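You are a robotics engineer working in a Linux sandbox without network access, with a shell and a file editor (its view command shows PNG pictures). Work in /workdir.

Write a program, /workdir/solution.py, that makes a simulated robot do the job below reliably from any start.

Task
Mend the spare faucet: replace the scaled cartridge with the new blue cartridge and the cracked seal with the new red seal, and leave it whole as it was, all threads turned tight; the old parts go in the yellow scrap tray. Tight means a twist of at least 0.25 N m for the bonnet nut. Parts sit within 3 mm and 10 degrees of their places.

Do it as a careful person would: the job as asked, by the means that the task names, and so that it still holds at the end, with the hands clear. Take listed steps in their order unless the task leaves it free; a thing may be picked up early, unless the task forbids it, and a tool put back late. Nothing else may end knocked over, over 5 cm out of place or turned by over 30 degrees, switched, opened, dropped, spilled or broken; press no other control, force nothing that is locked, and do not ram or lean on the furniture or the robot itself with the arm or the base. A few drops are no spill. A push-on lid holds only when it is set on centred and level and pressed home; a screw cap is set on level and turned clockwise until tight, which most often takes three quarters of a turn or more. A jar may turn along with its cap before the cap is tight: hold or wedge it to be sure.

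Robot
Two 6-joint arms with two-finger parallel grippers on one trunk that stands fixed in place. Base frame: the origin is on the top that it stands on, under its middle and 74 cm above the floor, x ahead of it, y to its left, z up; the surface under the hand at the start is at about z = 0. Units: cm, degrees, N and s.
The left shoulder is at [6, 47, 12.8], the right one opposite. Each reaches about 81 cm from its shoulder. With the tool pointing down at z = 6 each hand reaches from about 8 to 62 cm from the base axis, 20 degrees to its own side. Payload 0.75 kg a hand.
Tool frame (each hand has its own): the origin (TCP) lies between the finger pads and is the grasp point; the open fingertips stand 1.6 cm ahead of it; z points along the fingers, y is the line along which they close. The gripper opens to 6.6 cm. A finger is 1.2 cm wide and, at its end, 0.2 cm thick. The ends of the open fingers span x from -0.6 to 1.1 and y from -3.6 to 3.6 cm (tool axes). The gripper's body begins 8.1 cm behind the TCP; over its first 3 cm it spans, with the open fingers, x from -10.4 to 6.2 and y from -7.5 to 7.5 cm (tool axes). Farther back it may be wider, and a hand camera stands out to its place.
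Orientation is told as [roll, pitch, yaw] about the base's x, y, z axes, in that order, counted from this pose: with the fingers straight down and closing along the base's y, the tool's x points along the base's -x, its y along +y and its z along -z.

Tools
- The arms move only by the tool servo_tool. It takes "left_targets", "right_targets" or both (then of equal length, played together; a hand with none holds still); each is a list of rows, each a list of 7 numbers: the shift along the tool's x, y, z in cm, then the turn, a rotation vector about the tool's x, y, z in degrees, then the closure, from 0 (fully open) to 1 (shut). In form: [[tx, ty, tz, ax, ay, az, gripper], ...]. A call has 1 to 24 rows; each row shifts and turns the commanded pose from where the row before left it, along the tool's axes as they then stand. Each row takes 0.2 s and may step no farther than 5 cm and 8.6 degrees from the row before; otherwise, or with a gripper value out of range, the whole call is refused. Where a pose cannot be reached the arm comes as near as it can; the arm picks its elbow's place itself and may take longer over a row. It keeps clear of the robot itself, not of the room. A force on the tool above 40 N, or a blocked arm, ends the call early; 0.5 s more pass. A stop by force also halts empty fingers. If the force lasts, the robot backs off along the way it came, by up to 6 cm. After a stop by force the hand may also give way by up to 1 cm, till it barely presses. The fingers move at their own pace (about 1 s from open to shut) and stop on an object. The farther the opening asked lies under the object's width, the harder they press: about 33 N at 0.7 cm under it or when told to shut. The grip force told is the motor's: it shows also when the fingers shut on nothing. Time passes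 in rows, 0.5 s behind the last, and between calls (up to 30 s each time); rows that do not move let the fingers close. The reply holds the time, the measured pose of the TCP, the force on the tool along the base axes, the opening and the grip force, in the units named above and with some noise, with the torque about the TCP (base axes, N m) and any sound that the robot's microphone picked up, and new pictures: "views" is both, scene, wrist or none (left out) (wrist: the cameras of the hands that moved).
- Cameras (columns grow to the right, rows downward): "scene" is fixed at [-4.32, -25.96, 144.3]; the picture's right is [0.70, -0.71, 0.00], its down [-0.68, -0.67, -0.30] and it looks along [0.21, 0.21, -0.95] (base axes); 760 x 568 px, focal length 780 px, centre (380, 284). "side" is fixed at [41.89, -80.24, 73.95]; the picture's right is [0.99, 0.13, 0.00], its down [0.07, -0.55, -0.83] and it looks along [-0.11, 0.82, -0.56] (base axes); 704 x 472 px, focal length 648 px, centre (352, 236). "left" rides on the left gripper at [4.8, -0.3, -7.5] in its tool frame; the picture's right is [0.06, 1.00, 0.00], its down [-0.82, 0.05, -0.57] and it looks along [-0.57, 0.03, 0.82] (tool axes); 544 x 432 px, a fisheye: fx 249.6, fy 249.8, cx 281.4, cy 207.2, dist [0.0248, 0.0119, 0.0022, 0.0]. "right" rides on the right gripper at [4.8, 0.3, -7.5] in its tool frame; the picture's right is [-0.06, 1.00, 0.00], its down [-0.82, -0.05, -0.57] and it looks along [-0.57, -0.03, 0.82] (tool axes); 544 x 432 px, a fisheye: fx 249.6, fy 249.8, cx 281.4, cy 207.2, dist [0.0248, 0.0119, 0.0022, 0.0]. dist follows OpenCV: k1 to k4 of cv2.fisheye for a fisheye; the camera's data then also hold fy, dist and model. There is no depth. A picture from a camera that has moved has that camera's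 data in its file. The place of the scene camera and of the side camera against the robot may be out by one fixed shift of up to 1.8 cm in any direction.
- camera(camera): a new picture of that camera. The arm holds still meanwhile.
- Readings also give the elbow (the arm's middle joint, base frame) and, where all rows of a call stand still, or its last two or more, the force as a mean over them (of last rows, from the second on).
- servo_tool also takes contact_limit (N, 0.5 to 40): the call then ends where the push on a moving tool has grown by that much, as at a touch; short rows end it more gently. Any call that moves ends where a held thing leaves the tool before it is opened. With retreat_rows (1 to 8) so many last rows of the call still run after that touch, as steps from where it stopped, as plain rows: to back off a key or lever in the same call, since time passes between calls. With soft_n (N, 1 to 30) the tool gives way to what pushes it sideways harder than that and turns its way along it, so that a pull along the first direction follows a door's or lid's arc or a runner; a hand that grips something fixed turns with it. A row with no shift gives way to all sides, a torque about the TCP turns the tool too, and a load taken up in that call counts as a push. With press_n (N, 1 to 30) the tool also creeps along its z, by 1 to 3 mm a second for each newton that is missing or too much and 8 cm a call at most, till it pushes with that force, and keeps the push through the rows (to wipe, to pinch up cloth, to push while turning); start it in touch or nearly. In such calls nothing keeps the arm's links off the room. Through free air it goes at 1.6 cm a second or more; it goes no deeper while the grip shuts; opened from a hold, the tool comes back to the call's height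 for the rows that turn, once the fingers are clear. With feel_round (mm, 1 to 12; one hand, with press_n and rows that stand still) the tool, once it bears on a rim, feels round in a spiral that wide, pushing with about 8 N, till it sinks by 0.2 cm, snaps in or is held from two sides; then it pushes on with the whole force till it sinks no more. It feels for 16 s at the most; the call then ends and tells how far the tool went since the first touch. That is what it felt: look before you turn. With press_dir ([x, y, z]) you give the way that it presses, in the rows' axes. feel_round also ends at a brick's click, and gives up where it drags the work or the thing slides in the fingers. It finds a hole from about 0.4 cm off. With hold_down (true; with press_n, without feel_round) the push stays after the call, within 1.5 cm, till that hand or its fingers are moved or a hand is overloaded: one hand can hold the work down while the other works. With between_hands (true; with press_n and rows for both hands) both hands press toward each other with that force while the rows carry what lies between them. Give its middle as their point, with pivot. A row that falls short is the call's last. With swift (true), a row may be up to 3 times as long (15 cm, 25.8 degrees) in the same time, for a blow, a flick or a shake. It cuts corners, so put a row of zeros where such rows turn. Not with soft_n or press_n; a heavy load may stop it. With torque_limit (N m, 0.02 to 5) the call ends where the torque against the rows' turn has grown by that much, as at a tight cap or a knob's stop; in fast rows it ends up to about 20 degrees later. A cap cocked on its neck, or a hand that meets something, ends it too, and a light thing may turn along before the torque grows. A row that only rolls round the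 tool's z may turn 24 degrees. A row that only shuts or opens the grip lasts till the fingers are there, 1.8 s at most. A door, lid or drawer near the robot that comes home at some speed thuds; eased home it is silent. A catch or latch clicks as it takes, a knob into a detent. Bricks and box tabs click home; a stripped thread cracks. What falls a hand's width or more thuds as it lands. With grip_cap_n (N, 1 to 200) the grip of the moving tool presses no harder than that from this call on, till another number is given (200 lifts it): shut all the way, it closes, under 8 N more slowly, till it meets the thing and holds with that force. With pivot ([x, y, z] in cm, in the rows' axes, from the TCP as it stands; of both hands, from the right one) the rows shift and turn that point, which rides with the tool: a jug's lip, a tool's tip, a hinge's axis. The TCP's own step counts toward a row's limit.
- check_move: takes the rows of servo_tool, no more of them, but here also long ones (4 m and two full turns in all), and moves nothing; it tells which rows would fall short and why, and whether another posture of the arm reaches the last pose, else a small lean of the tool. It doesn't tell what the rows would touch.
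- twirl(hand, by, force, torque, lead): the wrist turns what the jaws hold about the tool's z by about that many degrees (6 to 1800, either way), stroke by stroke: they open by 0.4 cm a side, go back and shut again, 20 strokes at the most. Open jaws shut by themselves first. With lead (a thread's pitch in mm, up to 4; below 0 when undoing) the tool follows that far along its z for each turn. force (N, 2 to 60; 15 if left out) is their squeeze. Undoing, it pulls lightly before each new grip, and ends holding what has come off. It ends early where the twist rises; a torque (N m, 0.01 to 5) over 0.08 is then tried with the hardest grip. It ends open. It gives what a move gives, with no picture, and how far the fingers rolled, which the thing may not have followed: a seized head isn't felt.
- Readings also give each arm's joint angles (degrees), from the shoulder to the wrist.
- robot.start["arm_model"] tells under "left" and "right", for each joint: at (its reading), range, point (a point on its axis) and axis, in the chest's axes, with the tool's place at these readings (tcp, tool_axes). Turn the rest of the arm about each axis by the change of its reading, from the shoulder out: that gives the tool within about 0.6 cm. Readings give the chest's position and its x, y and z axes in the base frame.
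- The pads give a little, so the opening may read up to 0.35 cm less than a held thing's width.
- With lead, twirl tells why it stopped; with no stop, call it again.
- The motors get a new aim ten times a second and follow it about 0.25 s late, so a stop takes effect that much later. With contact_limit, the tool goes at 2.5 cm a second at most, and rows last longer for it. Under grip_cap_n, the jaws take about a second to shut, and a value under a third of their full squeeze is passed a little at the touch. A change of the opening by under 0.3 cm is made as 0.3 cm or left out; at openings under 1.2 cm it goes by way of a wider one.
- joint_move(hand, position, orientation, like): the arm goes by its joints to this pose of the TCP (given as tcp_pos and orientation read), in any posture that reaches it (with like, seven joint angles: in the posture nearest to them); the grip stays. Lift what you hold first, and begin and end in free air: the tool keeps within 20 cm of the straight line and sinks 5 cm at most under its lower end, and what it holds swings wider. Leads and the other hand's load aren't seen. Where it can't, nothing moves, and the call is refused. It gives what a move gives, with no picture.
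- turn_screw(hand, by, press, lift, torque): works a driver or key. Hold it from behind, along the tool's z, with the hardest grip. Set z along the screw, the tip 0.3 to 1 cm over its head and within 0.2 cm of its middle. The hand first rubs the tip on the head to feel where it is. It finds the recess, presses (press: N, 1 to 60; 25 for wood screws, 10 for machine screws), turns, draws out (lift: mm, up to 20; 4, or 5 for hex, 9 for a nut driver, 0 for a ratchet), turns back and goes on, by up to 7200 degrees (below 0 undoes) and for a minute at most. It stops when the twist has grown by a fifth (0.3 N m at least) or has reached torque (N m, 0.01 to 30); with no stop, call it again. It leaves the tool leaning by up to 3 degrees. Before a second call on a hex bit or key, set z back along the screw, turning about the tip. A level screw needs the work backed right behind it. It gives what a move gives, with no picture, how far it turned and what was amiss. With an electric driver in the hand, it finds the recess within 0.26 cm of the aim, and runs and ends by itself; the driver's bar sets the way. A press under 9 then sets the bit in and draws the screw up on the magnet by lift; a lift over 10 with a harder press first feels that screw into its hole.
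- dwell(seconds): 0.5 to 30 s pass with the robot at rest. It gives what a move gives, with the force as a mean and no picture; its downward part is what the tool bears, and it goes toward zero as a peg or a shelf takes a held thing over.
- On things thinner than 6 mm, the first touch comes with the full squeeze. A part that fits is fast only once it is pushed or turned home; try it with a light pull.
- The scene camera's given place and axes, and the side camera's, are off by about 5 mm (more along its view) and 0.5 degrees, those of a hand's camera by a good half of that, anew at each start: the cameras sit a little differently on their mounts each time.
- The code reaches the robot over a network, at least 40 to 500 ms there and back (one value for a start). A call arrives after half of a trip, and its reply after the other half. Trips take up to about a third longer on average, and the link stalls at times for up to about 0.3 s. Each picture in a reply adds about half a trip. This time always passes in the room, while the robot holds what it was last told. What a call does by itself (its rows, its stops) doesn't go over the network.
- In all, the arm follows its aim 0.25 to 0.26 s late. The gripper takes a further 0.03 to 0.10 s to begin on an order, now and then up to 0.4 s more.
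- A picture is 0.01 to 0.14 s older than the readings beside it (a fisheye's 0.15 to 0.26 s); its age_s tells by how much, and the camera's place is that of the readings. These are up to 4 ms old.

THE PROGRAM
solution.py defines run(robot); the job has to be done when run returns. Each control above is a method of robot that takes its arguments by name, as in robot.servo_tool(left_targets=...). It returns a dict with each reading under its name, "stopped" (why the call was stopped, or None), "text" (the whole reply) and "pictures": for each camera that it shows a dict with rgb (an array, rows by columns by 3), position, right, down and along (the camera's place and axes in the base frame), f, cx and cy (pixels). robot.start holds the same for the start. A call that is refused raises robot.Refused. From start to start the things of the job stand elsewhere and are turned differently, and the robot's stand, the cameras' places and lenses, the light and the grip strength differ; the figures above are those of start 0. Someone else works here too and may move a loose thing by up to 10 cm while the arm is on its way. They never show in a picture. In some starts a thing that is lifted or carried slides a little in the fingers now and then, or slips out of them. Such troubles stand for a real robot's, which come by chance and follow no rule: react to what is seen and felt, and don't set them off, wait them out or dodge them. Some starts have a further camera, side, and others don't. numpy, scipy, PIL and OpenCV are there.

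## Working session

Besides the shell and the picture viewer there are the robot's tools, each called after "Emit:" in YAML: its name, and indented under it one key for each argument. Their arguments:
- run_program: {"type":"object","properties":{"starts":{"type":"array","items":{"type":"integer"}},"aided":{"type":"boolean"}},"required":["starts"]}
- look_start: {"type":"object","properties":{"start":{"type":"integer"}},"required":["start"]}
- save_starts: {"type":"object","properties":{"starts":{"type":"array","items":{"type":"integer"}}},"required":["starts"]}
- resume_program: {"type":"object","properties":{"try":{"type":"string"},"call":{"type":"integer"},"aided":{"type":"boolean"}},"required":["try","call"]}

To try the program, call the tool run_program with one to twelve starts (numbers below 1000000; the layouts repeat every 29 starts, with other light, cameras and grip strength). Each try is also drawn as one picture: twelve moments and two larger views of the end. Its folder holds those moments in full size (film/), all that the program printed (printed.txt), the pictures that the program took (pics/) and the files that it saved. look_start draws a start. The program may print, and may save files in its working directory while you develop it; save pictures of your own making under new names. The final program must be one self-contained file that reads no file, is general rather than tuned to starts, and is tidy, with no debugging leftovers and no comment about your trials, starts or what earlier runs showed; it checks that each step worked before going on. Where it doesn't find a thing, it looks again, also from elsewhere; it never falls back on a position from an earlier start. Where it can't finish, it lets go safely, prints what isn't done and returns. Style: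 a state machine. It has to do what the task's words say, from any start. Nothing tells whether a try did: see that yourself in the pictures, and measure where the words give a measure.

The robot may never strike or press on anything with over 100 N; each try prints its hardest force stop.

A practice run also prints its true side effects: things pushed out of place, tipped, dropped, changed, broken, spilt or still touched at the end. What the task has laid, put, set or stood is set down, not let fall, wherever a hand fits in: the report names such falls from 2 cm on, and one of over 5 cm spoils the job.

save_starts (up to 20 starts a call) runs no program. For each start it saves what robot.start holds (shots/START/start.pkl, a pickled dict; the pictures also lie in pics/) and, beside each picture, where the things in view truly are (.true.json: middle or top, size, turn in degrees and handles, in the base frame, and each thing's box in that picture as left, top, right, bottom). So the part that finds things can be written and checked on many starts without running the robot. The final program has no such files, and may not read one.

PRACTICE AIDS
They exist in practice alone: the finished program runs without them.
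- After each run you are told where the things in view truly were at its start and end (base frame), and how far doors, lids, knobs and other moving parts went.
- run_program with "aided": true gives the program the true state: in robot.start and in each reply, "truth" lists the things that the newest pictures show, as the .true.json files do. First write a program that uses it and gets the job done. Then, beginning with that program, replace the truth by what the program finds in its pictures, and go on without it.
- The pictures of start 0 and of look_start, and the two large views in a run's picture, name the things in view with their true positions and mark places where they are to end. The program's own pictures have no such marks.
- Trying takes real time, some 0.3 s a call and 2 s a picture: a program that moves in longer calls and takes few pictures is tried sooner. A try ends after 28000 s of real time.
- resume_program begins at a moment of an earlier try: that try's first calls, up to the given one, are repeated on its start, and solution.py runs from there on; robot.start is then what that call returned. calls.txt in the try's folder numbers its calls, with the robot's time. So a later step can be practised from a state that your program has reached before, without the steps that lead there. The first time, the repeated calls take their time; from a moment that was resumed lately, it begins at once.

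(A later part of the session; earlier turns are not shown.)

```bash
cd /workdir; cat src/d_arm.py; cat dev_head.py
```

```text
# ---------------------------------------------------------------- one arm

SHOULDER, ELBOW, WRIST = 1, 2, 4
JOINT_SETS = ([0, 0, 0, 1, 1, 1], [0, 1, 0, 1, 1, 1], [1, 0, 1, 1, 1, 1], [1, 1, 1, 1, 1, 1])
FINGERTIPS = grid([-0.2, 0.9], [-4.0, 4.0], [1.6])
HAND_CORNERS = vec([0.5, -6.0, -0.9], [0.5, 6.0, -0.9], [6.4, 0, -7.0], [-10.4, 0, -8.1])
HAND_BODY = grid([-10.4, 6.2], [-7.5, 7.5], [-8.1, -20])


def falls_short(text):
    return any(float(cm) > 1.0 or float(turn) > 3 for cm, turn in re.findall(r"short by ([\d.]+) cm and ([\d.]+) deg", text))


class Arm:
    """Moves one hand in the work frame. It keeps an estimate of how the true pose differs from
    the one read (an offset for each joint and one for the shoulder), renewed by the pictures."""
    FRICTION = np.radians([0.15, 0.78, 0.42, 0.2, 0.28, 0.28])  # how far a joint trails its aim
    STIFFNESS, SLACK_TORQUE = 14600, vec(80, 20)  # of shoulder and elbow, in N cm
    PLAY = np.radians([0.2, 0.3, 0.3, 0.7, 0.7, 1.2])
    FIRST_DOUBT = np.diag(np.r_[np.radians([1.0, 0.7, 0.7, 2.5, 2.5, 2.5]), 2.0, 2.0, 0.5] ** 2)
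    INWARD = 75  # how far the shoulder may swing toward the trunk

    def __init__(self, robot, side, frame, bench):
        self.robot, self.side, self.frame, self.bench = robot, side, frame, bench
        self.kin = Kinematics(robot.start, side)
        self.sign = 1 if side == "left" else -1
        self.easy = self.kin.limits + np.radians([4, -4])
        self.easy[0, 1], self.easy[2, 0], self.easy[4, 0] = np.radians([self.INWARD + 1, 15, 5])
        self.error, self.doubt, self.strain = np.zeros(9), self.FIRST_DOUBT, np.zeros(6)
        self.closure, self.grasp, self.held, self.held_width, self.heard = 0.0, None, None, 0.0, ""
        self.mounts, self.misses = [], []
        self._read(robot.start)
        self.seen_at = self.q

    def _read(self, reply):
        self.reply = reply
        rough = np.radians(reply[self.side + "_joint angles"])[Kinematics.JOINTS]
        self.q = self.kin.inverse(read_pose(reply, self.side), rough)[0]
        self.width = reply[self.side + "_width"]

    def pose(self, q=None):
        return self.frame.inverse() @ self.kin.forward((self.q if q is None else q) + self.error[:6])[0].plus(self.error[6:])

    def jacobian(self):
        J = self.kin.forward(self.q + self.error[:6])[1]
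        return np.vstack([self.frame.R.T @ J[:3], self.frame.R.T @ J[3:]])

    def solve(self, pose, near):
        q, miss = self.kin.inverse((self.frame @ pose).plus(-self.error[6:]), near + self.error[:6])
        return q - self.error[:6], miss

    def shoulder(self):
        return self.frame.local(self.kin.points[1] + self.error[6:])

    def outward(self, p):
        """The heading from the shoulder to a point."""
        return bearing(p - self.shoulder())

    def rolled(self):
        """The wrist's roll, counted anticlockwise from above."""
        return self.sign * np.degrees(self.q[5])

    def twist(self, pose):
        """About how far the wrist is rolled in a pose."""
        return wrap(pose.yaw - self.outward(pose.back(20).p))

    def posture(self, pose):
        """Joint angles for a pose, with the elbow up and the wrist bent down, and by how much they miss it."""
        q = self.kin.home.copy()
        q[0] = self.kin.axes[0, 2] * np.radians(self.outward(pose.back(20).p) + self.frame.yaw)
        q[5] = self.sign * np.radians(self.twist(pose))
        return self.solve(pose, q)

    def reaches(self, pose, spare=4):
        """Tells whether the arm takes the pose with so many degrees to spare in each joint."""
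        q, miss = self.posture(pose)
        return miss < 0.05 and np.degrees(np.minimum(q - self.easy[:, 0], self.easy[:, 1] - q).min()) > spare

    def eased(self, pose):
        """The pose, leaned outward if the arm needs that to reach it."""
        across = rot_z(self.outward(pose.p)) @ vec(0, -1, 0)
        leaned = (Pose(pose.p, rot(np.radians(lean) * across) @ pose.R) for lean in (0, 7, 14, 22, 30))
        return next(filter(self.reaches, leaned), pose)

    def may_pass(self, poses):
        """Tells whether the joints can follow through these poses and the robot lets them."""
        try:
            self.path(poses, 4.0)
        except Trouble:
            return False
        last, q, rows = self.kin.forward(self.q)[0], self.q, []
        for pose in poses:
            q = self.solve(pose, q)[0]
            step = last.inverse() @ self.kin.forward(q)[0]
            rows.append([float(v) for v in (*step.p, *np.degrees(rot_vector(step.R)), self.closure)])
            last = last @ step
        text = self.robot.check_move(**{self.side + "_targets": rows})["text"]
        NCALL[0] += 1; dbg("  check", poses[-1].p, text[:300])  # DEV
        return "short by" not in text

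    # ---- moving

    def send(self, rows, **options):
        """One call of the servo; tells whether it ran to its end."""
        rows = [[float(v) for v in row] for row in rows]
        self._read(self.robot.servo_tool(**{self.side + "_targets": rows}, **options))
        self.strain[[SHOULDER, ELBOW]] = self.felt_strain()
        logged(self, rows, options)  # DEV
        self.heard += " ".join(line for line in self.reply["text"].splitlines() if line.startswith("heard"))
        part, stopped = self.held, self.reply["stopped"] or ""
        slack = self.closure < 1 and self.reply[self.side + "_grip_force"] < 0.7
        if part and (self.width < 0.4 * self.held_width or slack or "left the tool" in stopped):
            part.pose, part.where, self.held = self.pose() @ part.pose, None, None
            raise Trouble("the %s slipped from the hand" % part.name)
        return not stopped and not falls_short(self.reply["text"])

    def felt_strain(self):
        """How far the aims of shoulder and elbow lie past these joints, by the force reading."""
        tool, J = self.kin.forward(self.q)
        levers = J[:3] + np.cross(J[3:].T, tool.back(20).p - tool.p).T
        return (self.SLACK_TORQUE - self.reply[self.side + "_wrist_force"] @ levers[:, [SHOULDER, ELBOW]]) / self.STIFFNESS

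    def still(self, count):
        return [[0] * 6 + [self.closure]] * count

    def path(self, poses, step):
        """Joint angles along straight lines through the poses, one set for each row."""
        last, q, joints = self.pose(), self.q, []
        for pose in poses:
            change = pose.change_from(last)
            count = int(np.ceil(max(np.linalg.norm(change[:3]) / step, np.degrees(np.linalg.norm(change[3:])) / 7.5, 1)))
            for t in np.arange(1, count + 1) / count:
                q, miss = self.solve(last.changed(t * change), q)
                joints.append(q)
            beyond = np.abs(q - self.kin.limits.mean(1)) > np.ptp(self.kin.limits, axis=1) / 2
            if miss > 1.0 or beyond.any() or q[0] > max(np.radians(self.INWARD), self.q[0] + 0.01):
                raise Trouble("the %s hand does not reach %s" % (self.side, np.round(pose.p, 1)))
            last = pose
        return joints

    def follow(self, joints, look=False, touching=False, insist=False, **options):
        """Runs through joint angles, aiming past each by what the joint's friction holds back; with `insist`, a joint
        that stuck gets more. A joint that is to stay is relieved of its strain. The strain that is left is reckoned
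        from the aim, from the way each joint went and from the force."""
        start, last, lead, rows = self.q, self.q, np.zeros(6), []
        aim = self.kin.forward(self.q + self.strain)[0]
        for q in joints:
            moving, way = np.abs(q - last) > np.radians(0.04), np.sign(q - last)
            push = self.FRICTION + 0.5 * insist * np.clip(way * self.strain - self.FRICTION, 0, self.FRICTION)
            lead, last = np.where(moving, way * push, lead), np.where(moving, q, last)
            before, aim = aim, self.kin.forward(last + lead)[0]
            step = before.inverse() @ aim
            turn = rot_vector(step.R)
            parts = int(max(np.linalg.norm(step.p) / 4.95, np.degrees(np.linalg.norm(turn)) / 8.55)) + 1
            rows += [[*step.p @ rot(turn * k / parts) / parts, *np.degrees(turn / parts), self.closure] for k in range(parts)]
        rows += self.still(2 * look)
        self.strain = np.zeros(6)
        for k in range(0, len(rows), 24):
            if not self.send(rows[k:k + 24], **options, **({"views": "wrist"} if look and k + 24 >= len(rows) else {})):
                return False
        aimed, went = last + lead - self.q, self.q - start
        far = np.abs(np.subtract(joints, start)).max(0) > np.radians(2.5)
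        shown = np.where(far, lead, np.where(np.abs(went) > np.radians(0.1), np.sign(went) * self.FRICTION, aimed))
        shown = aimed.copy() if touching else np.clip(shown, -1.5 * self.FRICTION, 1.5 * self.FRICTION)
        shown[[SHOULDER, ELBOW]] = self.felt_strain()
        self.strain = np.where(far.any() and not touching, shown, (aimed + shown) / 2)
        return True

    def unload(self):
        """Stops the hand from bearing on what it touches."""
        if np.any(np.abs(self.strain) > 1.3 * self.FRICTION):
            self.follow([self.q])

    def move(self, *poses, step=4.0, look=False):
        """Goes through the poses; with `look` it returns a view from the last one."""
        for _ in range(2):
            if self.follow(self.path(poses, step), look):
                return self.look(self.reply["pictures"][self.side]) if look else None
            if "left the tool" not in (self.reply["stopped"] or ""):
                break
        raise Trouble("the %s hand was held up on its way" % self.side)

    def route(self, goal):
        """Poses that lead up over all that stands in the way, across with the joints turning evenly, and down."""
        now, things = self.pose(), self.bench.obstacles()
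        load = np.vstack([FINGERTIPS, HAND_CORNERS] + ([self.held.pose.place(self.held.points)] if self.held else []))
        way = np.vstack([np.linspace(now.p, goal.p, 8)] + [self.pose(q).p for q in np.linspace(self.q, self.posture(goal)[0], 12)])
        top = things[level_length(things[:, None] - way).min(1) < 13, 2].max(initial=6) + 0.8

        def lifted(pose):
            height = top - (load @ pose.R[2]).min()
            return self.eased(pose.at_height(height)) if height > pose.p[2] + 0.2 else pose

        first, last = lifted(now), lifted(goal)
        start, end = self.solve(first, self.q)[0], self.posture(last)[0]
        count = int((np.degrees(np.abs(end - start)) / [20, 30, 30, 40, 40, 60]).max()) + 1
        across = [lifted(self.pose(q)) for q in np.linspace(start, end, count + 1)[1:-1]]
        return [first] * (first is not now) + across + [last] * (last is not goal) + [goal]

    def travel(self, goal, look=False):
        return self.move(*self.route(goal), look=look)

    def rest(self):
        """Withdraws to the arm's own side."""
        now = self.frame @ self.pose()
        if now.p[1] * self.sign < 38 or now.p[2] < 22:
            self.travel(self.frame.inverse() @ Pose(vec(24, 42 * self.sign, 26), attitude(0)))

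    def settle(self, pose, tolerance=0.07, depth=0.15, tries=4):
        """Corrects the pose by small steps, with as few of the large joints as will do, since these stick most."""
        scale = vec(tolerance, tolerance, depth, *np.radians([1.0, 1.0, 1.2]))
        for k in range(tries):
            miss, J = pose.change_from(self.pose()) / scale, self.jacobian() / scale[:, None]
            dbg("  settle", miss[:3] * scale[:3], np.degrees(miss[3:] * scale[3:]))  # DEV
            if np.abs(miss).max() <= 1:
                break
            for joints in JOINT_SETS:
                step = np.linalg.lstsq(J * joints, miss, rcond=None)[0]
                if np.abs(J @ step - miss).max() < 0.7:
                    break
            if not self.follow([self.q + step], insist=k > 0):
                raise Trouble("the %s hand was held up" % self.side)
        dbg("  settled", pose.p - self.pose().p)  # DEV

    def arc(self, joint, distance, way=UP):
        """The steps by which one joint alone goes a distance along `way`. At the faucet's height the shoulder takes
        the hand straight up or down; the wrist, which is the finest, takes a leaning hand inward as it sinks."""
        step = np.eye(6)[joint] * distance / (way @ self.jacobian()[:3, joint])
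        return np.outer(np.linspace(0, 1, 2 + int(abs(distance) / 0.35))[1:], step)

    def swing(self, joint, distance, **options):
        self.follow(self.q + self.arc(joint, distance), **options)

    def lower(self, z):
        """Sinks to a height by short swings of the shoulder."""
        for k in range(7):
            above = self.pose().p[2] - z
            dbg("  lower", self.pose().p, "%.2f" % above)  # DEV
            if above < 0.1:
                break
            self.swing(SHOULDER, -min(above - 0.03, 0.3), insist=k > 0)

    def sink(self, pose, stride=0.9, unload=True):
        """Goes down to the pose in short stages, or till something holds the hand up; returns how far it stays above."""
        for _ in range(14):
            before = self.pose().p[2]
            stage = max(pose.p[2], before - stride)
            if before - stage < 0.08:
                break
            self.follow(self.path([pose.at_height(stage)], 0.35), touching=True, contact_limit=22)
            dbg("  sink", pose.at_height(stage).p - self.pose().p)  # DEV
            if before - self.pose().p[2] < 0.4 * (before - stage):
                break
        if unload:
            self.unload()
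        return self.pose().p[2] - pose.p[2]

    def press(self, force, **options):
        self.send(self.still(7), press_n=force, press_dir=[float(v) for v in -UP @ self.pose().R], **options)

    def grip(self, width, **options):
        self.closure = float(np.clip(1 - width / FULL_OPEN, 0, 1))
        self.send(self.still(1), **options)
        return self.width

    def squashes(self):
        """Tells whether what the hand holds has given way to the grip."""
        return self.held.solid is SEAL and self.width < 0.92 * self.grasp.width

    def roll(self, angle, rows=1, look=False, **options):
        """Rolls the wrist to an angle; tells whether it got there."""
        turn = self.rolled() - angle
        rows = max(rows, int(abs(turn) / 23.9) + 1)
        shown = {"views": "wrist"} if look else {}
        return self.send([[0, 0, 0, 0, 0, turn / rows, self.closure]] * rows + self.still(2 * look), **options, **shown)

    # ---- seeing

    def look(self, picture=None):
        """A view posed in the work frame, whose landmarks have renewed the arm's error and the faucet's place."""
        if picture is None:
            reply = self.robot.camera(camera=self.side)
            logged_picture(self, reply)  # DEV
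            picture = reply["pictures"][self.side]
        view = View(picture)
        given = read_pose(self.reply, self.side).inverse() @ view.pose
        if self.held is None and len(self.mounts) < 7 and self.width > 3:
            position, quality = fit_mount(view.posed(given), self.width)
            self.mounts += [position] * int(quality > 0.3 or not self.mounts)
            self.mount = Pose(np.median(self.mounts, 0), given.R)
            dbg("  mount", self.side, position, round(quality, 2), self.width)  # DEV
        view.mask_hand(self.mount, self.width)
        travel = np.abs(self.q - self.seen_at)
        drift = np.r_[0.6 * np.minimum(travel, self.PLAY) + np.radians(0.03), [0.01 + 0.05 * travel[:3].max()] * 3]
        self.doubt, self.seen_at = self.doubt + np.diag(drift ** 2), self.q
        view.pose = self.pose() @ self.mount
        view.marks = self._use_landmarks(view) if view.pose.p[2] > 14 else np.zeros(3)
        view.pose = self.pose() @ self.mount
        logged_look(self, view, picture)  # DEV
        return view

    def _use_landmarks(self, view):
        """Where too few landmarks fit, the error is sought afresh. Returns how many of each kind were used."""
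        J, hand = self.jacobian(), self.pose()
        A = np.block([[J[:3] + np.cross(J[3:].T, view.pose.p - hand.p).T, self.frame.R.T], [J[3:], np.zeros((3, 3))]])
        cover = self.bench.loose_bulk() + (self.held.bulk(hand) if self.held else Solid())
        fit = fit_landmarks(view, A @ self.doubt @ A.T, self.bench.faucet, cover)
        if fit.marks.sum() < 0.6 * fit.expected:
            afresh = fit_landmarks(view, A @ (self.doubt + 2 * self.FIRST_DOUBT) @ A.T, self.bench.faucet, cover)
            dbg("  AFRESH", fit.marks, fit.expected, afresh.marks, afresh.expected)  # DEV
            if afresh.marks[0] > 50 and afresh.marks.sum() > max(90, 0.75 * afresh.expected):
                fit, self.doubt = afresh, self.doubt + 2 * self.FIRST_DOUBT
        spread, change, marks = A @ self.doubt @ A.T, fit.camera.change_from(view.pose), fit.marks
        surprise = change @ np.linalg.solve(spread + np.diag(np.r_[[0.1] * 3, np.radians([0.3] * 3)] ** 2), change)
        dbg("  marks", self.side, marks, "change", change[:3], np.degrees(change[3:]), "of", fit.expected, "surprise %.1f" % surprise)  # DEV
        if marks.sum() < 30:
            return np.zeros(3)
        if surprise > 25:
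            self.doubt = self.doubt + np.diag(np.r_[self.PLAY, 0.1, 0.1, 0.1] ** 2)
            return np.zeros(3)
        self.error = self.error + self.doubt @ A.T @ np.linalg.solve(spread, change)
        self.doubt = np.linalg.inv(np.linalg.inv(self.doubt) + A.T @ fit.told @ A)
        if marks[1:].sum() > 20:
            self.bench.faucet = fit.faucet
        return marks
import pickle, time, traceback, sys, os, builtins  # DEV
LOG, DBG, NCALL, TRUE, FRAME = [], [], [0], {}, [np.zeros(3)]  # DEV
np.set_printoptions(precision=2, suppress=True, linewidth=220)  # DEV
START = int(os.getcwd().split("start")[-1].split("_")[0]) if "runs" in os.getcwd() else 0  # DEV
def dbg(*a):  # DEV
    if not DBG: DBG.append(open("dbg.txt", "w") if "runs" in os.getcwd() else sys.stdout)  # DEV
    builtins.print(*a, file=DBG[0], flush=True)  # DEV
def learn(r):  # DEV
    things = [t for t in r.get("truth") or [] if "centre" in t]  # DEV
    if not TRUE and things: FRAME[0] = np.array([*[t for t in things if t["name"] == "faucet dome"][0]["centre"][:2], 0.0])  # DEV
    for t in TRUE.values(): t["new"] = False  # DEV
    for t in things: TRUE[t["name"]] = dict(t, c=np.array(t["centre"]) - FRAME[0], new=True)  # DEV
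def truth_faucet():  # DEV
    b = TRUE.get("spare faucet body")  # DEV
    return "T %s %d" % ((b["c"] + rot_z(b["yaw"] + 90) @ [1.5, 0, 0])[:2], b["yaw"] + 90) if b else ""  # DEV
def truth_part(part):  # DEV
    key = {"new cartridge": "blue cart", "new seal": "red seal"}.get(part.name, part.name)  # DEV
    for n, t in TRUE.items():  # DEV
        if key in n:  # DEV
            p = t["c"] - rot_z(t["yaw"] + 90) @ [0.15 * ("cart" in n) - 3.15 * ("lever" in n), 0, 0]; p[2] = t["foot_top_z"][0]  # DEV
            return "T%s %s %d/%d" % ("" if t["new"] else "(old)", p, wrap(t["yaw"] + 90), t["tilt"])  # DEV
    return ""  # DEV
def logged(arm, rows, options):  # DEV
    r = arm.reply; NCALL[0] += 1  # DEV
    if r.get("pictures"): learn(r)  # DEV
    LOG.append(("call", arm.side, rows, options, {k: v for k, v in r.items() if k != "pictures"}, tuple(arm.pose())))  # DEV
    text = [l[:170] for l in r["text"].split("\n") if ("out of reach" in l or not l.startswith(("left_", "right_", "chest", "t:", "stops so far", "left joints", "right joints")))]  # DEV
    if text: dbg("   TEXT #%d" % NCALL[0], text)  # DEV
def logged_picture(arm, r):  # DEV
    NCALL[0] += 1; learn(r); return r  # DEV
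def logged_look(arm, view, picture):  # DEV
    b = arm.bench  # DEV
    LOG.append(("look", arm.side, picture, dict(n=NCALL[0], t=arm.reply["t"], w=arm.width, camera=tuple(view.pose), mount=tuple(arm.mount), faucet=tuple(b.faucet), marks=view.marks, truth=copy.deepcopy(TRUE), parts={p.name: (p.where, p.pose and tuple(p.pose)) for p in b.parts})))  # DEV
def note(tag, arm):  # DEV
    pose = arm.pose(); r = arm.reply; s = arm.side  # DEV
    dbg("==", tag, "t", r["t"], "#%d" % NCALL[0], s[0], pose.p, "h%d l%d" % (pose.yaw, 180 - pose.tilt), "w", arm.width, "F", r[s + "_wrist_force"], r[s + "_ft_torque"][2])  # DEV
    LOG.append(("note", tag))  # DEV
def dump(robot):  # DEV
    pickle.dump((robot.start, LOG), open("log.pkl", "wb"))  # DEV
```

```bash
cd /workdir; cat src/e_bench.py
```

```text
# ---------------------------------------------------------------- what is known about the things

PEGS = vec([-4, 24, 1.7], [-4, -24, 1.7])
TRAY_INSIDE = (-4.5, 4.5, -6.0, 6.0, 0.4)
COMPASS = [rot_z(heading)[:, 0] for heading in range(0, 360, 15)]
PAD = vec(0.3, 0, 0.8)
TIP = FINGER[1] * [1, 0, 1]


def blueness(red, green, blue):
    return (blue - np.maximum(red, 0.5 * (red + green))) / (blue + 30)


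def redness(red, green, blue):
    return (red - green - np.abs(green - blue)) / (red + 30)


def inside(box, X, margin=0.0):
    return (np.minimum(X[..., 0] - box[0], box[1] - X[..., 0]) > margin) & (np.minimum(X[..., 1] - box[2], box[3] - X[..., 1]) > margin)


def on_peg(p):
    return level_length(PEGS - p).min() < 1.2


class Grasp(Pose):
    """A tool pose in a part's own frame, with the part's width there, the opening to come with and its merit."""

    def __new__(cls, pose, width, opening, merit=0.0):
        grasp = super().__new__(cls, *pose)
        grasp.width, grasp.opening, grasp.merit = width, opening, merit
        return grasp


class Part:
    """A thing of the job. `where` is "faucet", "hand", "loose" or None while it is not found, and `pose` counts
    from the faucet, the tool or the work frame accordingly. The point `pad` of the tool takes it `hold` above its
    foot, where it is `width` wide. It must be centred over the faucet from the height `entry` down, has gone in
    when its foot is under `sunk`, and is home at `seat`. While it is held, `up` is that direction of its own which
    is to point up when it is set down, and `detour` tells that it has to be, to be taken anew by a grasp in `wanted`.
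    `fell` tells that it left the hand without being set down, and `beyond` names a hand that did not get at it."""

    def __init__(self, name, solid, width=0.0, hold=0.0, seat=0.0, sunk=0.0, entry=0.0, symmetry=0, new=False):
        self.name, self.solid, self.width, self.hold = name, solid, width, hold
        self.seat, self.sunk, self.entry, self.symmetry, self.new = seat, sunk, entry, symmetry, new
        self.pad, self.squeeze = (vec(0.45, 0, 1.3), 10) if solid is SEAL else (PAD, 200)
        self.tint, self.grey = {SEAL: redness, CARTRIDGE: blueness}.get(solid), solid in (SEAL, LEVER) and not new
        self.points = solid.edges[np.unique(np.round(solid.edges[:, :3] / 0.8), axis=0, return_index=True)[1], :3]
        self.height = solid.edges[:, 2].max()
        self.middle = UP * min(self.height / 2, 2.0)
        self.opening = min(2 * level_length(solid.edges[:, :3][solid.edges[:, 2] < 1]).max() + 1.4, FULL_OPEN)
        self.where, self.pose = (None, None) if new or not seat else ("faucet", upright(z=seat))
        self.up, self.detour, self.wanted, self.fell, self.beyond, self.misfits = UP, False, [], False, None, 0

    def bulk(self, carrier=upright()):
        return Solid(bulk=self.solid.bulk).moved(carrier @ self.pose)

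    def standing(self, up):
        """Its pose on the ground over the origin with this direction of its own pointing up."""
        R = rot_y(-np.degrees(np.arccos(up[2]))) @ rot_z(-bearing(up))
        return Pose(vec(*-(R @ self.middle)[:2], -(self.solid.edges[:, :3] @ R[2]).min()), R)

    def stance(self, up):
        """How it is set down when about this direction is to point up."""
        return self.standing(unit(up * [1, 1, 0]) if abs(up[2]) < 0.7 else np.sign(up[2]) * UP)

    def stances(self):
        """How it may rest by itself, and how it may lean on something."""
        resting, leaning = {CARTRIDGE: ([0, 90], [65, 90, 115]), SEAL: ([0], [20, 50, 80])}.get(self.solid, ([0, 90, 180], [30, 70, 110, 150]))
        return [[self.standing(rot_y(tilt) @ UP) for tilt in tilts] for tilts in (resting, leaning)]

    def fallen(self):
        return self.where == "loose" and self.pose.tilt > 45

    def grasp(self, heading, lean):
        R = attitude(heading, lean)
        return Grasp(Pose(UP * self.hold - R @ self.pad, R), self.width, self.opening)

    def holds(self):
        """Points, jaw lines and widths by which it may be taken: the usual ones, and those for cramped places."""
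        if self.solid is CARTRIDGE and self.fallen():
            return [[(UP * z, way, width) for way in COMPASS[:12]] for z, width in ((2.3, 3.05), (4.4, 1.9))]
        usual = [(UP * self.hold, way, self.width) for way in COMPASS[:12:self.symmetry // 15 or 1]]
        wall = {SEAL: (1.27, 0.2, 0.5), NUT: (1.7, 2.4, 1.2), DOME: (1.9, 3.8, 1.4)}.get(self.solid)
        walls = [(wall[0] * way + UP * wall[1], way, wall[2]) for way in COMPASS] if wall else []
        faces = [((self.width / 2 - 0.6) * way + UP * self.height / 2, UP, self.height) for way in COMPASS]
        return usual, walls + faces * (self.solid in (NUT, DOME))

    def level_grasps(self, holds=None, leans=(15, 0, -15, 30, -30)):
        """Grasps with level jaws by which the loose part may be moved."""
        usual, cramped = holds or self.holds()
        up, grasps = self.pose.R[2], []
        least = min(abs(up @ line) for _, line, _ in usual + cramped)
        for k, (point, line, width) in enumerate(usual + cramped):
            if abs(up @ line) < least + 0.12 and (k < len(usual) or up @ (point - self.middle) > -0.7):
                for R in (attitude(bearing(self.pose.R @ line) + turn, lean) for lean in leans for turn in (-90, 90)):
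                    tool = self.pose.inverse() @ Pose(self.pose.place(point) - R @ self.pad, R)
                    grasps.append(Grasp(tool, width, self.opening) if k < len(usual) else Grasp(tool, width, width + 1.1, -1.0))
        return grasps

    def righting_grasps(self):
        """The grasps from which a quarter turn about the jaws' line brings a fallen part nearer to upright."""
        return [grasp for grasp in self.level_grasps((self.holds()[0], []), (52, -38)) if grasp.R[2, 2] < 0 or self.pose.tilt > 135]


class Lever(Part):
    """It rests on its hub and on the end of its handle. A fallen one is taken by that end and reared up aslant,
    so that it topples a quarter turn nearer to upright when it is let go."""
    RESTS = unit(vec([0.19, 0, 1], [0.03, 0, -1], [0.09, 1, 0], [0.09, -1, 0]))

    def __init__(self):
        super().__init__("lever", LEVER, 2.8, 1.3, 14.6, 15.3, 15.95, symmetry=360)
        self.middle = vec(-2.5, 0, 1.5)

    def stance(self, up):
        by_end = self.pose.local(self.pad)[0] < -5.5
        return self.standing(unit(np.abs(self.pose.R[1]) - [1, 0, 0]) if by_end else self.RESTS[(self.RESTS @ up).argmax()])

    def stances(self):
        leaning = [unit(vec(pitch, *way[:2])) for pitch, step in ((0, 3), (0.4, 6), (-0.4, 6)) for way in COMPASS[::step]]
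        return [[self.standing(up) for up in ups] for ups in (self.RESTS, leaning)]

    def handle(self, x):
        return [(vec(x, 0, 1.85), vec(0, 1, 0), 2.14 + 0.09 * x), (vec(x, 0, 1.85), UP, 0.7)]

    def holds(self):
        return [(UP * self.hold, vec(0, 1, 0), self.width), (UP * 1.2, UP, 2.5)], self.handle(-2.8) + self.handle(-4.5)

    def righting_grasps(self):
        return [grasp for grasp in self.level_grasps((self.handle(-6.3), []), (45, 37, 29, -45, -37, -29)) if grasp.R[0, 2] > 0]


class Bench:
    """Keeps the places of the faucet and the parts, and finds them in views."""

    def __init__(self):
        self.faucet, self.nudge, self.lost, self.snags = upright(), np.zeros(3), False, []
        self.lever = Lever()
        self.dome = Part("dome", DOME, 5.2, 2.5, 9.9, 10.6, 13.0)
        self.nut = Part("bonnet nut", NUT, 4.4, 1.45, 10.3, 11.15, 11.4)
        self.old_seal = Part("cracked seal", SEAL, 2.9, 0.2, 12.27)
        self.old_cartridge = Part("scaled cartridge", CARTRIDGE, 0.9, 6.6, 8.45, symmetry=90)
        self.cartridge = Part("new cartridge", CARTRIDGE, 0.9, 6.6, 8.45, 8.85, 11.3, symmetry=90, new=True)
        self.seal = Part("new seal", SEAL, 2.9, 0.2, 12.27, 12.6, 13.4, new=True)
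        self.tray = Part("tray", TRAY, symmetry=180)
        self.parts = [self.lever, self.dome, self.nut, self.old_seal, self.old_cartridge, self.cartridge, self.seal, self.tray]

    def at(self, where, but=None):
        return [part for part in self.parts if part.where == where and part is not but]

    def axis(self):
        """The faucet's pose as the last close view showed it."""
        return self.faucet.plus(self.nudge)

    def pose_of(self, part):
        return self.axis() @ part.pose if part.where == "faucet" else part.pose

    def column(self):
        return sum((part.solid.moved(part.pose) for part in self.at("faucet")), BODY)

    def top(self):
        return self.column().edges[:, 2].max()

    def loose_bulk(self, but=None):
        return sum((part.bulk() for part in self.at("loose", but) if part is not self.tray), Solid())

    def faucet_bulk(self, but=None):
        body = Solid(bulk=BODY.bulk + [lambda X: (np.abs(X - [-1.5, 0, 2.2]) < [8.4, 7.4, 1.4]).all(-1)])
        return sum((part.bulk(self.axis()) for part in self.at("faucet", but)), body.moved(self.axis()))

    def obstacles(self, but=None):
        """Points on everything that stands up from the board."""
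        pegs = [peg + self.seal.points for peg in PEGS if not (but and but.where == "loose" and level_length(peg - but.pose.p) < 1.2)]
        points = [self.faucet.place(np.vstack([BODY.edges[::29, :3], SLAB_RIM[0][::2]])), *pegs, *self.snags]
        return np.vstack(points + [self.pose_of(part).place(part.points) for part in self.at("faucet", but) + self.at("loose", but)])

    def in_tray(self, p, margin=0.0):
        return inside(TRAY_INSIDE, (self.tray.pose or upright(999)).local(p), margin)

    def scrapped(self, part):
        return part.where == "loose" and self.in_tray(part.pose.place(part.middle), 0.8)

    def ground(self, p, part=None):
        """The height of what a part would stand on here."""
        if part is not self.tray and inside(SLAB, self.faucet.local(p)):
            return SLAB[4]
        if part is not self.tray and self.in_tray(p):
            return self.tray.pose.p[2] + TRAY_INSIDE[4]
        if part and part.solid is SEAL and on_peg(p):
            return PEGS[0, 2]
        return BOARD[4] * inside(BOARD, p)

    def side_spots(self, sign):
        """Places on one side of the faucet: on the board, and on the table in front of it."""
        spots = grid(np.arange(-9, 13.1, 1.5), sign * np.arange(10, 27.1, 1.4), [BOARD[4]])
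        spots = [p for p in spots if not self.in_tray(p, -1) and not inside(SLAB, self.faucet.local(p))]
        return spots + list(grid([-16, -19], sign * np.arange(10, 29, 3), [0]))

    def tray_spots(self):
        return list(self.tray.pose.place(grid(np.arange(-2, 2.1, 1.0), np.arange(-3.5, 3.6, 1.0), [TRAY_INSIDE[4]])))

    # ---- sighting things that are about where they were

    def sight_faucet(self, view, cover=Solid()):
        """Tells whether the faucet shows where the landmarks put it."""
        pose, share = fit_solid(view, self.column(), self.faucet, doubt_of([0.15, 0.15, 0.12], [0.1, 0.1, 0.4]), cover)
        shift, slab_seen = pose.p - self.faucet.p, view.marks[1:].sum() > 20
        dbg("  faucet %.2f" % share, self.faucet.p[:2], "%.1f" % self.faucet.yaw, "shift", shift, truth_faucet())  # DEV
        if share > 0.33:
            self.nudge = shift * (0.5 if slab_seen else 1.0)
        self.lost = share < 0.2 and not slab_seen
        return not self.lost

    def sight_loose(self, view, part, slack=0.5, enough=0.33):
        """Renews a loose part's pose; tells whether enough of it shows."""
        cover = self.loose_bulk(part) + self.faucet_bulk()
        turn = vec(0.3, 0.3, 4.0) if part.pose.tilt < 5 else vec(1.5, 1.5, 4.0)
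        pose, share = fit_solid(view, part.solid, part.pose, doubt_of([slack, slack, 0.2], turn), cover)
        dbg("  loose", part.name, "%.2f" % share, pose.p, "%.0f/%.0f" % (pose.yaw, pose.tilt), "moved", pose.p - part.pose.p, truth_part(part))  # DEV
        if share > 0.33:
            part.pose = pose
        return share > enough

    def sight_held(self, view, arm):
        """Renews a held part's pose, which may have slid or turned between the pads; tells whether it shows."""
        part, view = arm.held, view.posed(arm.mount)
        cover = Solid(bulk=self.faucet_bulk().bulk).moved(arm.pose().inverse())
        solid = narrowed(SEAL.moved(part.pose), arm.width / arm.grasp.width).moved(part.pose.inverse()) if arm.squashes() else part.solid

        def tried(turn, slack):
            pivot = Pose(part.pad, rot_y(turn)) @ upright(*-part.pad)
            doubt = doubt_of([0.12, 0.05, 0.12], [0.8, 2.0, 1.0], (pivot @ part.pose).p - part.pad)
            return fit_solid(view, solid, pivot @ part.pose, doubt * slack, cover)

        pose, share = tried(0, 1)
        for enough, turns in ((0.5, [0]), (0.35, range(-120, 121, 15))):
            if share < enough:
                fits = {turn: tried(turn, [4, 1, 4, 1, 5, 2]) for turn in turns}
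                slid = fits[max(fits, key=lambda turn: fits[turn][1] - 0.001 * abs(turn))]
                pose, share = slid if slid[1] > max(share + 0.08, 0.8 * enough) else (pose, share)
        dbg("  held", part.name, "%.2f" % share, (arm.pose() @ pose).p, "tilt %.1f" % (arm.pose() @ pose).tilt, "slid", pose.p - part.pose.p, truth_part(part))  # DEV
        if share > 0.28:
            part.pose = pose
        return share > 0.28

    def sight_lug(self, view, pose):
        """Seen from the side, how clearly the lug of a cartridge in this pose shows."""
        cover = self.faucet_bulk() + Solid(bulk=CARTRIDGE.bulk).moved(pose)
        score = scan_solid(view, LUG, pose, doubt_of([0.02] * 3, [0.1, 0.1, 1.5]), cover, 200)[1]
        dbg("  lug %.2f yaw %.0f" % (score, pose.yaw), truth_part(self.cartridge))  # DEV
        return score

    def sight_seal(self, view, seal):
        """Tells whether a seal lies round the cartridge's collar: the new one is red, the old one greyer than the collar."""
        axis = self.axis().p

        def ring(radius, z, span=90):
            turns = bearing(view.pose.p - axis) + np.arange(-span, span + 1, 6)
            return view.project(np.array([axis + rot_z(turn) @ vec(radius, 0, z) for turn in turns]))

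        if seal.new:
            rings = np.vstack([ring(1.27, z, 180) for z in (12.6, 13.1, 13.6)])
            dbg("  seal red", np.percentile(redness(*sample(view.soft, rings).T), [50, 75, 85, 95]), truth_part(seal))  # DEV
            return np.percentile(redness(*sample(view.soft, rings).T), 85) > 0.15
        return np.percentile(sample(view.warmth, ring(1.27, 12.6)), 25) < np.median(sample(view.warmth, ring(0.76, 13.38))) - 0.02

    def gauge(self, view, part, low, high, cover=Solid(), slack=1.0):
        """The height of a part's foot on the faucet's axis, and how well it shows there."""
        axis, cover = self.axis(), cover + self.faucet_bulk(part)
        doubt = doubt_of([0.06 * slack, 0.06 * slack, 0.2], [slack, slack, 1.5 * slack])
        fits = [fit_solid(view, part.solid, axis @ upright(z=z), doubt, cover) for z in np.arange(low, high + 0.3, 0.6)]
        pose, share = max(fits, key=lambda fit: fit[1])
        dbg("  gauge", part.name, "%.2f" % share, axis.local(pose.p), "tilt %.1f" % pose.tilt, truth_part(part))  # DEV
        return axis.local(pose.p)[2], share

    # ---- searching

    def tinted_spots(self, views, part):
        """Where small patches of the part's colour show in the views, the clearest first."""
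        xs, ys, window = np.arange(-32, 22, 0.4), np.arange(-72, 34, 0.4), np.ones((13, 13), np.uint8)
        cells, total = grid(xs, ys, [2.3]).reshape(len(xs), len(ys), 3), 0
        for view in views:
            tint = np.maximum(part.tint(*cv2.split(view.soft)) - 0.03, 0) * view.clear
            strength = sample(tint, view.project(cells))
            total = total + cv2.GaussianBlur(strength, (0, 0), 3.0) - 3 * cv2.GaussianBlur(strength, (0, 0), 12.0)
        peaks = (total == cv2.dilate(total, window)) & (total > 0.008) & inside((-32, BOARD[1] + 1, -48, 14), cells)
        dbg("  spots", part.name, np.sort(total[peaks])[::-1][:4], cells[peaks][np.argsort(-total[peaks])[:1]], truth_part(part))  # DEV
        return list(cells[peaks][np.argsort(-total[peaks])[:3]])

    def search_faucet(self, view):
        faucet, quality = find_slab(view, self.faucet)
        dbg("  SLAB search", faucet.p, faucet.yaw, quality)  # DEV
        if quality > 0.35 and view.marks[1:].sum() < 20:
            self.faucet = faucet
        self.nudge, self.lost = np.zeros(3), False

    def search_tray(self, view):
        """Looks for the tray by its colour and where it last was; tells whether it shows."""
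        tray, (pose, quality) = self.tray, find_tray(view)
        guesses = [pose, pose @ upright(yaw=90)] * int(quality > 0.3) + ([tray.pose] if tray.pose else [])
        doubt, cover = doubt_of([0.8, 0.8, 0.1], [0.3, 0.3, 5.0]), self.loose_bulk() + self.faucet_bulk()
        fits = [fit_solid(view, TRAY, guess.at_height(self.ground(guess.p, tray)), doubt, cover) for guess in guesses]
        dbg("  TRAY %.2f" % quality, *["%.2f %s %.0f" % (s, p.p, p.yaw) for p, s in fits], truth_part(tray))  # DEV
        pose, share = max(fits, key=lambda fit: fit[1], default=(None, 0.0))
        if share > 0.42:
            tray.where, tray.pose = "loose", pose
        return share > 0.42


Find = namedtuple("Find", "weight share pose leaning")
WEIGHT = attrgetter("weight")


class Search:
    """The search for a part that may rest anywhere and lean on anything. It goes by the strong edges that nothing
    else accounts for, and all its views have to agree."""

    def __init__(self, bench, part):
        self.bench, self.part, self.views, self.finds = bench, part, [], []
        self.cover = bench.loose_bulk(part) + bench.faucet_bulk()

    def known_edges(self, eye):
        bench = self.bench
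        solids = [block(*BOARD[:4], 0, BOARD[4]), (block(*SLAB[:4], BOARD[4], SLAB[4]) + bench.column()).moved(bench.axis())]
        solids += [other.solid.moved(other.pose) for other in bench.at("loose", self.part)]
        solids += [Solid(block(*TRAY_INSIDE, 2.5).edges).moved(bench.tray.pose)] if bench.tray.where else []
        return np.vstack([solid.outline(eye)[:, :3] for solid in solids])

    def plausible(self, view, pose):
        """Tells whether there is room for the part in this pose, and the colour there is right."""
        part, points = self.part, pose.place(self.part.points)
        in_wall = self.bench.in_tray(points, -0.6) & ~self.bench.in_tray(points, -0.1) & (points[:, 2] < 3.0)
        if np.any([in_wall] + [test(points) for test in self.cover.bulk], 0).mean() > 0.03:
            return False
        colours = sample(view.soft, view.project(pose.place(part.points * [0.84, 0.84, 1]))).T
        if part.grey and np.percentile(np.ptp(colours, axis=0) / (colours.max(0) + 30), 20) > 0.42:
            return False
        level = np.percentile(part.tint(*colours), 75) if part.tint else 0
        return level > 0.03 if part.new else level < 0.15

    def grounded(self, view, pose):
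        """The pose, slid along the line of sight till the part rests on what is under it."""
        middle = pose.place(self.part.middle)
        rise = self.bench.ground(middle, self.part) - pose.place(self.part.solid.edges[:, :3])[:, 2].min()
        return pose.plus((view.pose.p - middle) * rise / (view.pose.p - middle)[2])

    def doubt(self, pose, shift, leaning):
        tilt = 25 * shift if leaning else 0.3
        return doubt_of([shift, shift, shift if leaning else 0.15], [tilt, tilt, 12 * shift], -pose.R @ self.part.middle)

    def weigh(self, views, pose, leaning):
        """Fits the pose to the views in turn. The share of its edges that they show is lessened where little of it is in sight."""
        solid, shares, counts = self.part.solid, [], []
        pose = self.grounded(views[-1][0], pose) if len(views) == 1 else pose
        for _, view in views * (1 + leaning):
            pose = fit_solid(view, solid, pose, self.doubt(pose, 0.3, leaning), self.cover)[0]
        for plain, view in views:
            fitted, share = fit_solid(view, solid, pose, self.doubt(pose, 0.1, leaning), self.cover, pose if len(views) == 1 else None)
            shown = len(seen_edges(plain, solid, fitted, self.cover)[0]) / len(solid.outline(fitted.local(view.pose.p)))
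            shares.append((share * min(shown / 0.8, 1) - 0.05 * leaning) * self.plausible(view, fitted))
            counts.append(len(seen_edges(view, solid, fitted, self.cover)[0]))
        return Find(np.mean(shares) * np.sqrt(sum(counts)), np.mean(shares), pose, leaning)

    def add(self, plain, centre, radius):
        """Tries the part in each stance round a place in a further view. Returns the find that fits all views best."""
        part, view = self.part, plain.bold(self.known_edges(plain.pose.p))
        spots = centre + grid(*[np.arange(-radius, radius + 0.1)] * 2, [0])
        spots = np.array([vec(*p[:2], self.bench.ground(p, part)) for p in spots[level_length(spots - centre) <= radius]])
        busy = sample(cv2.GaussianBlur(np.linalg.norm(view.grain, axis=-1) ** 3, (0, 0), 10.0), view.project(spots + UP * part.middle[2]))
        spots, finds = spots[(busy > 0.01) & (spots[:, 0] < BOARD[1] + 2)], [Find(0.0, 0.0, upright(*centre), False)]
        for leaning, stances in enumerate(part.stances() if len(spots) else []):
            for stance in stances * int(max(finds, key=WEIGHT).share < 0.66 or not leaning):
                yaws = range(0, (part.symmetry or 1) if abs(stance.R[2, 2]) > 0.999 else 360, 15)
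                poses = sweep_solid(view, part.solid, [upright(yaw=yaw) @ stance for yaw in yaws], spots, 40)
                poses = [pose for pose in poses if self.plausible(view, pose)][:10]
                scans = sorted((scan_solid(view, part.solid, pose, self.doubt(pose, 0.5, leaning), self.cover, 400) for pose in poses), key=lambda scan: -scan[1])
                finds += [self.weigh([(plain, view)], pose, leaning) for pose, _ in scans[:2]]
        self.views.append((plain, view))
        self.finds += sorted(finds, key=WEIGHT)[-5:]
        if len(self.views) > 1:
            self.finds = [self.weigh(self.views, find.pose, find.leaning) for find in self.finds]
        best = max(self.finds, key=WEIGHT)
        dbg("  SEARCH", part.name, radius, len(self.views), "%.2f %s %.0f/%.0f" % (best.share, best.pose.place(part.middle), best.pose.yaw, best.pose.tilt), best.leaning, truth_part(part))  # DEV
        return best
```

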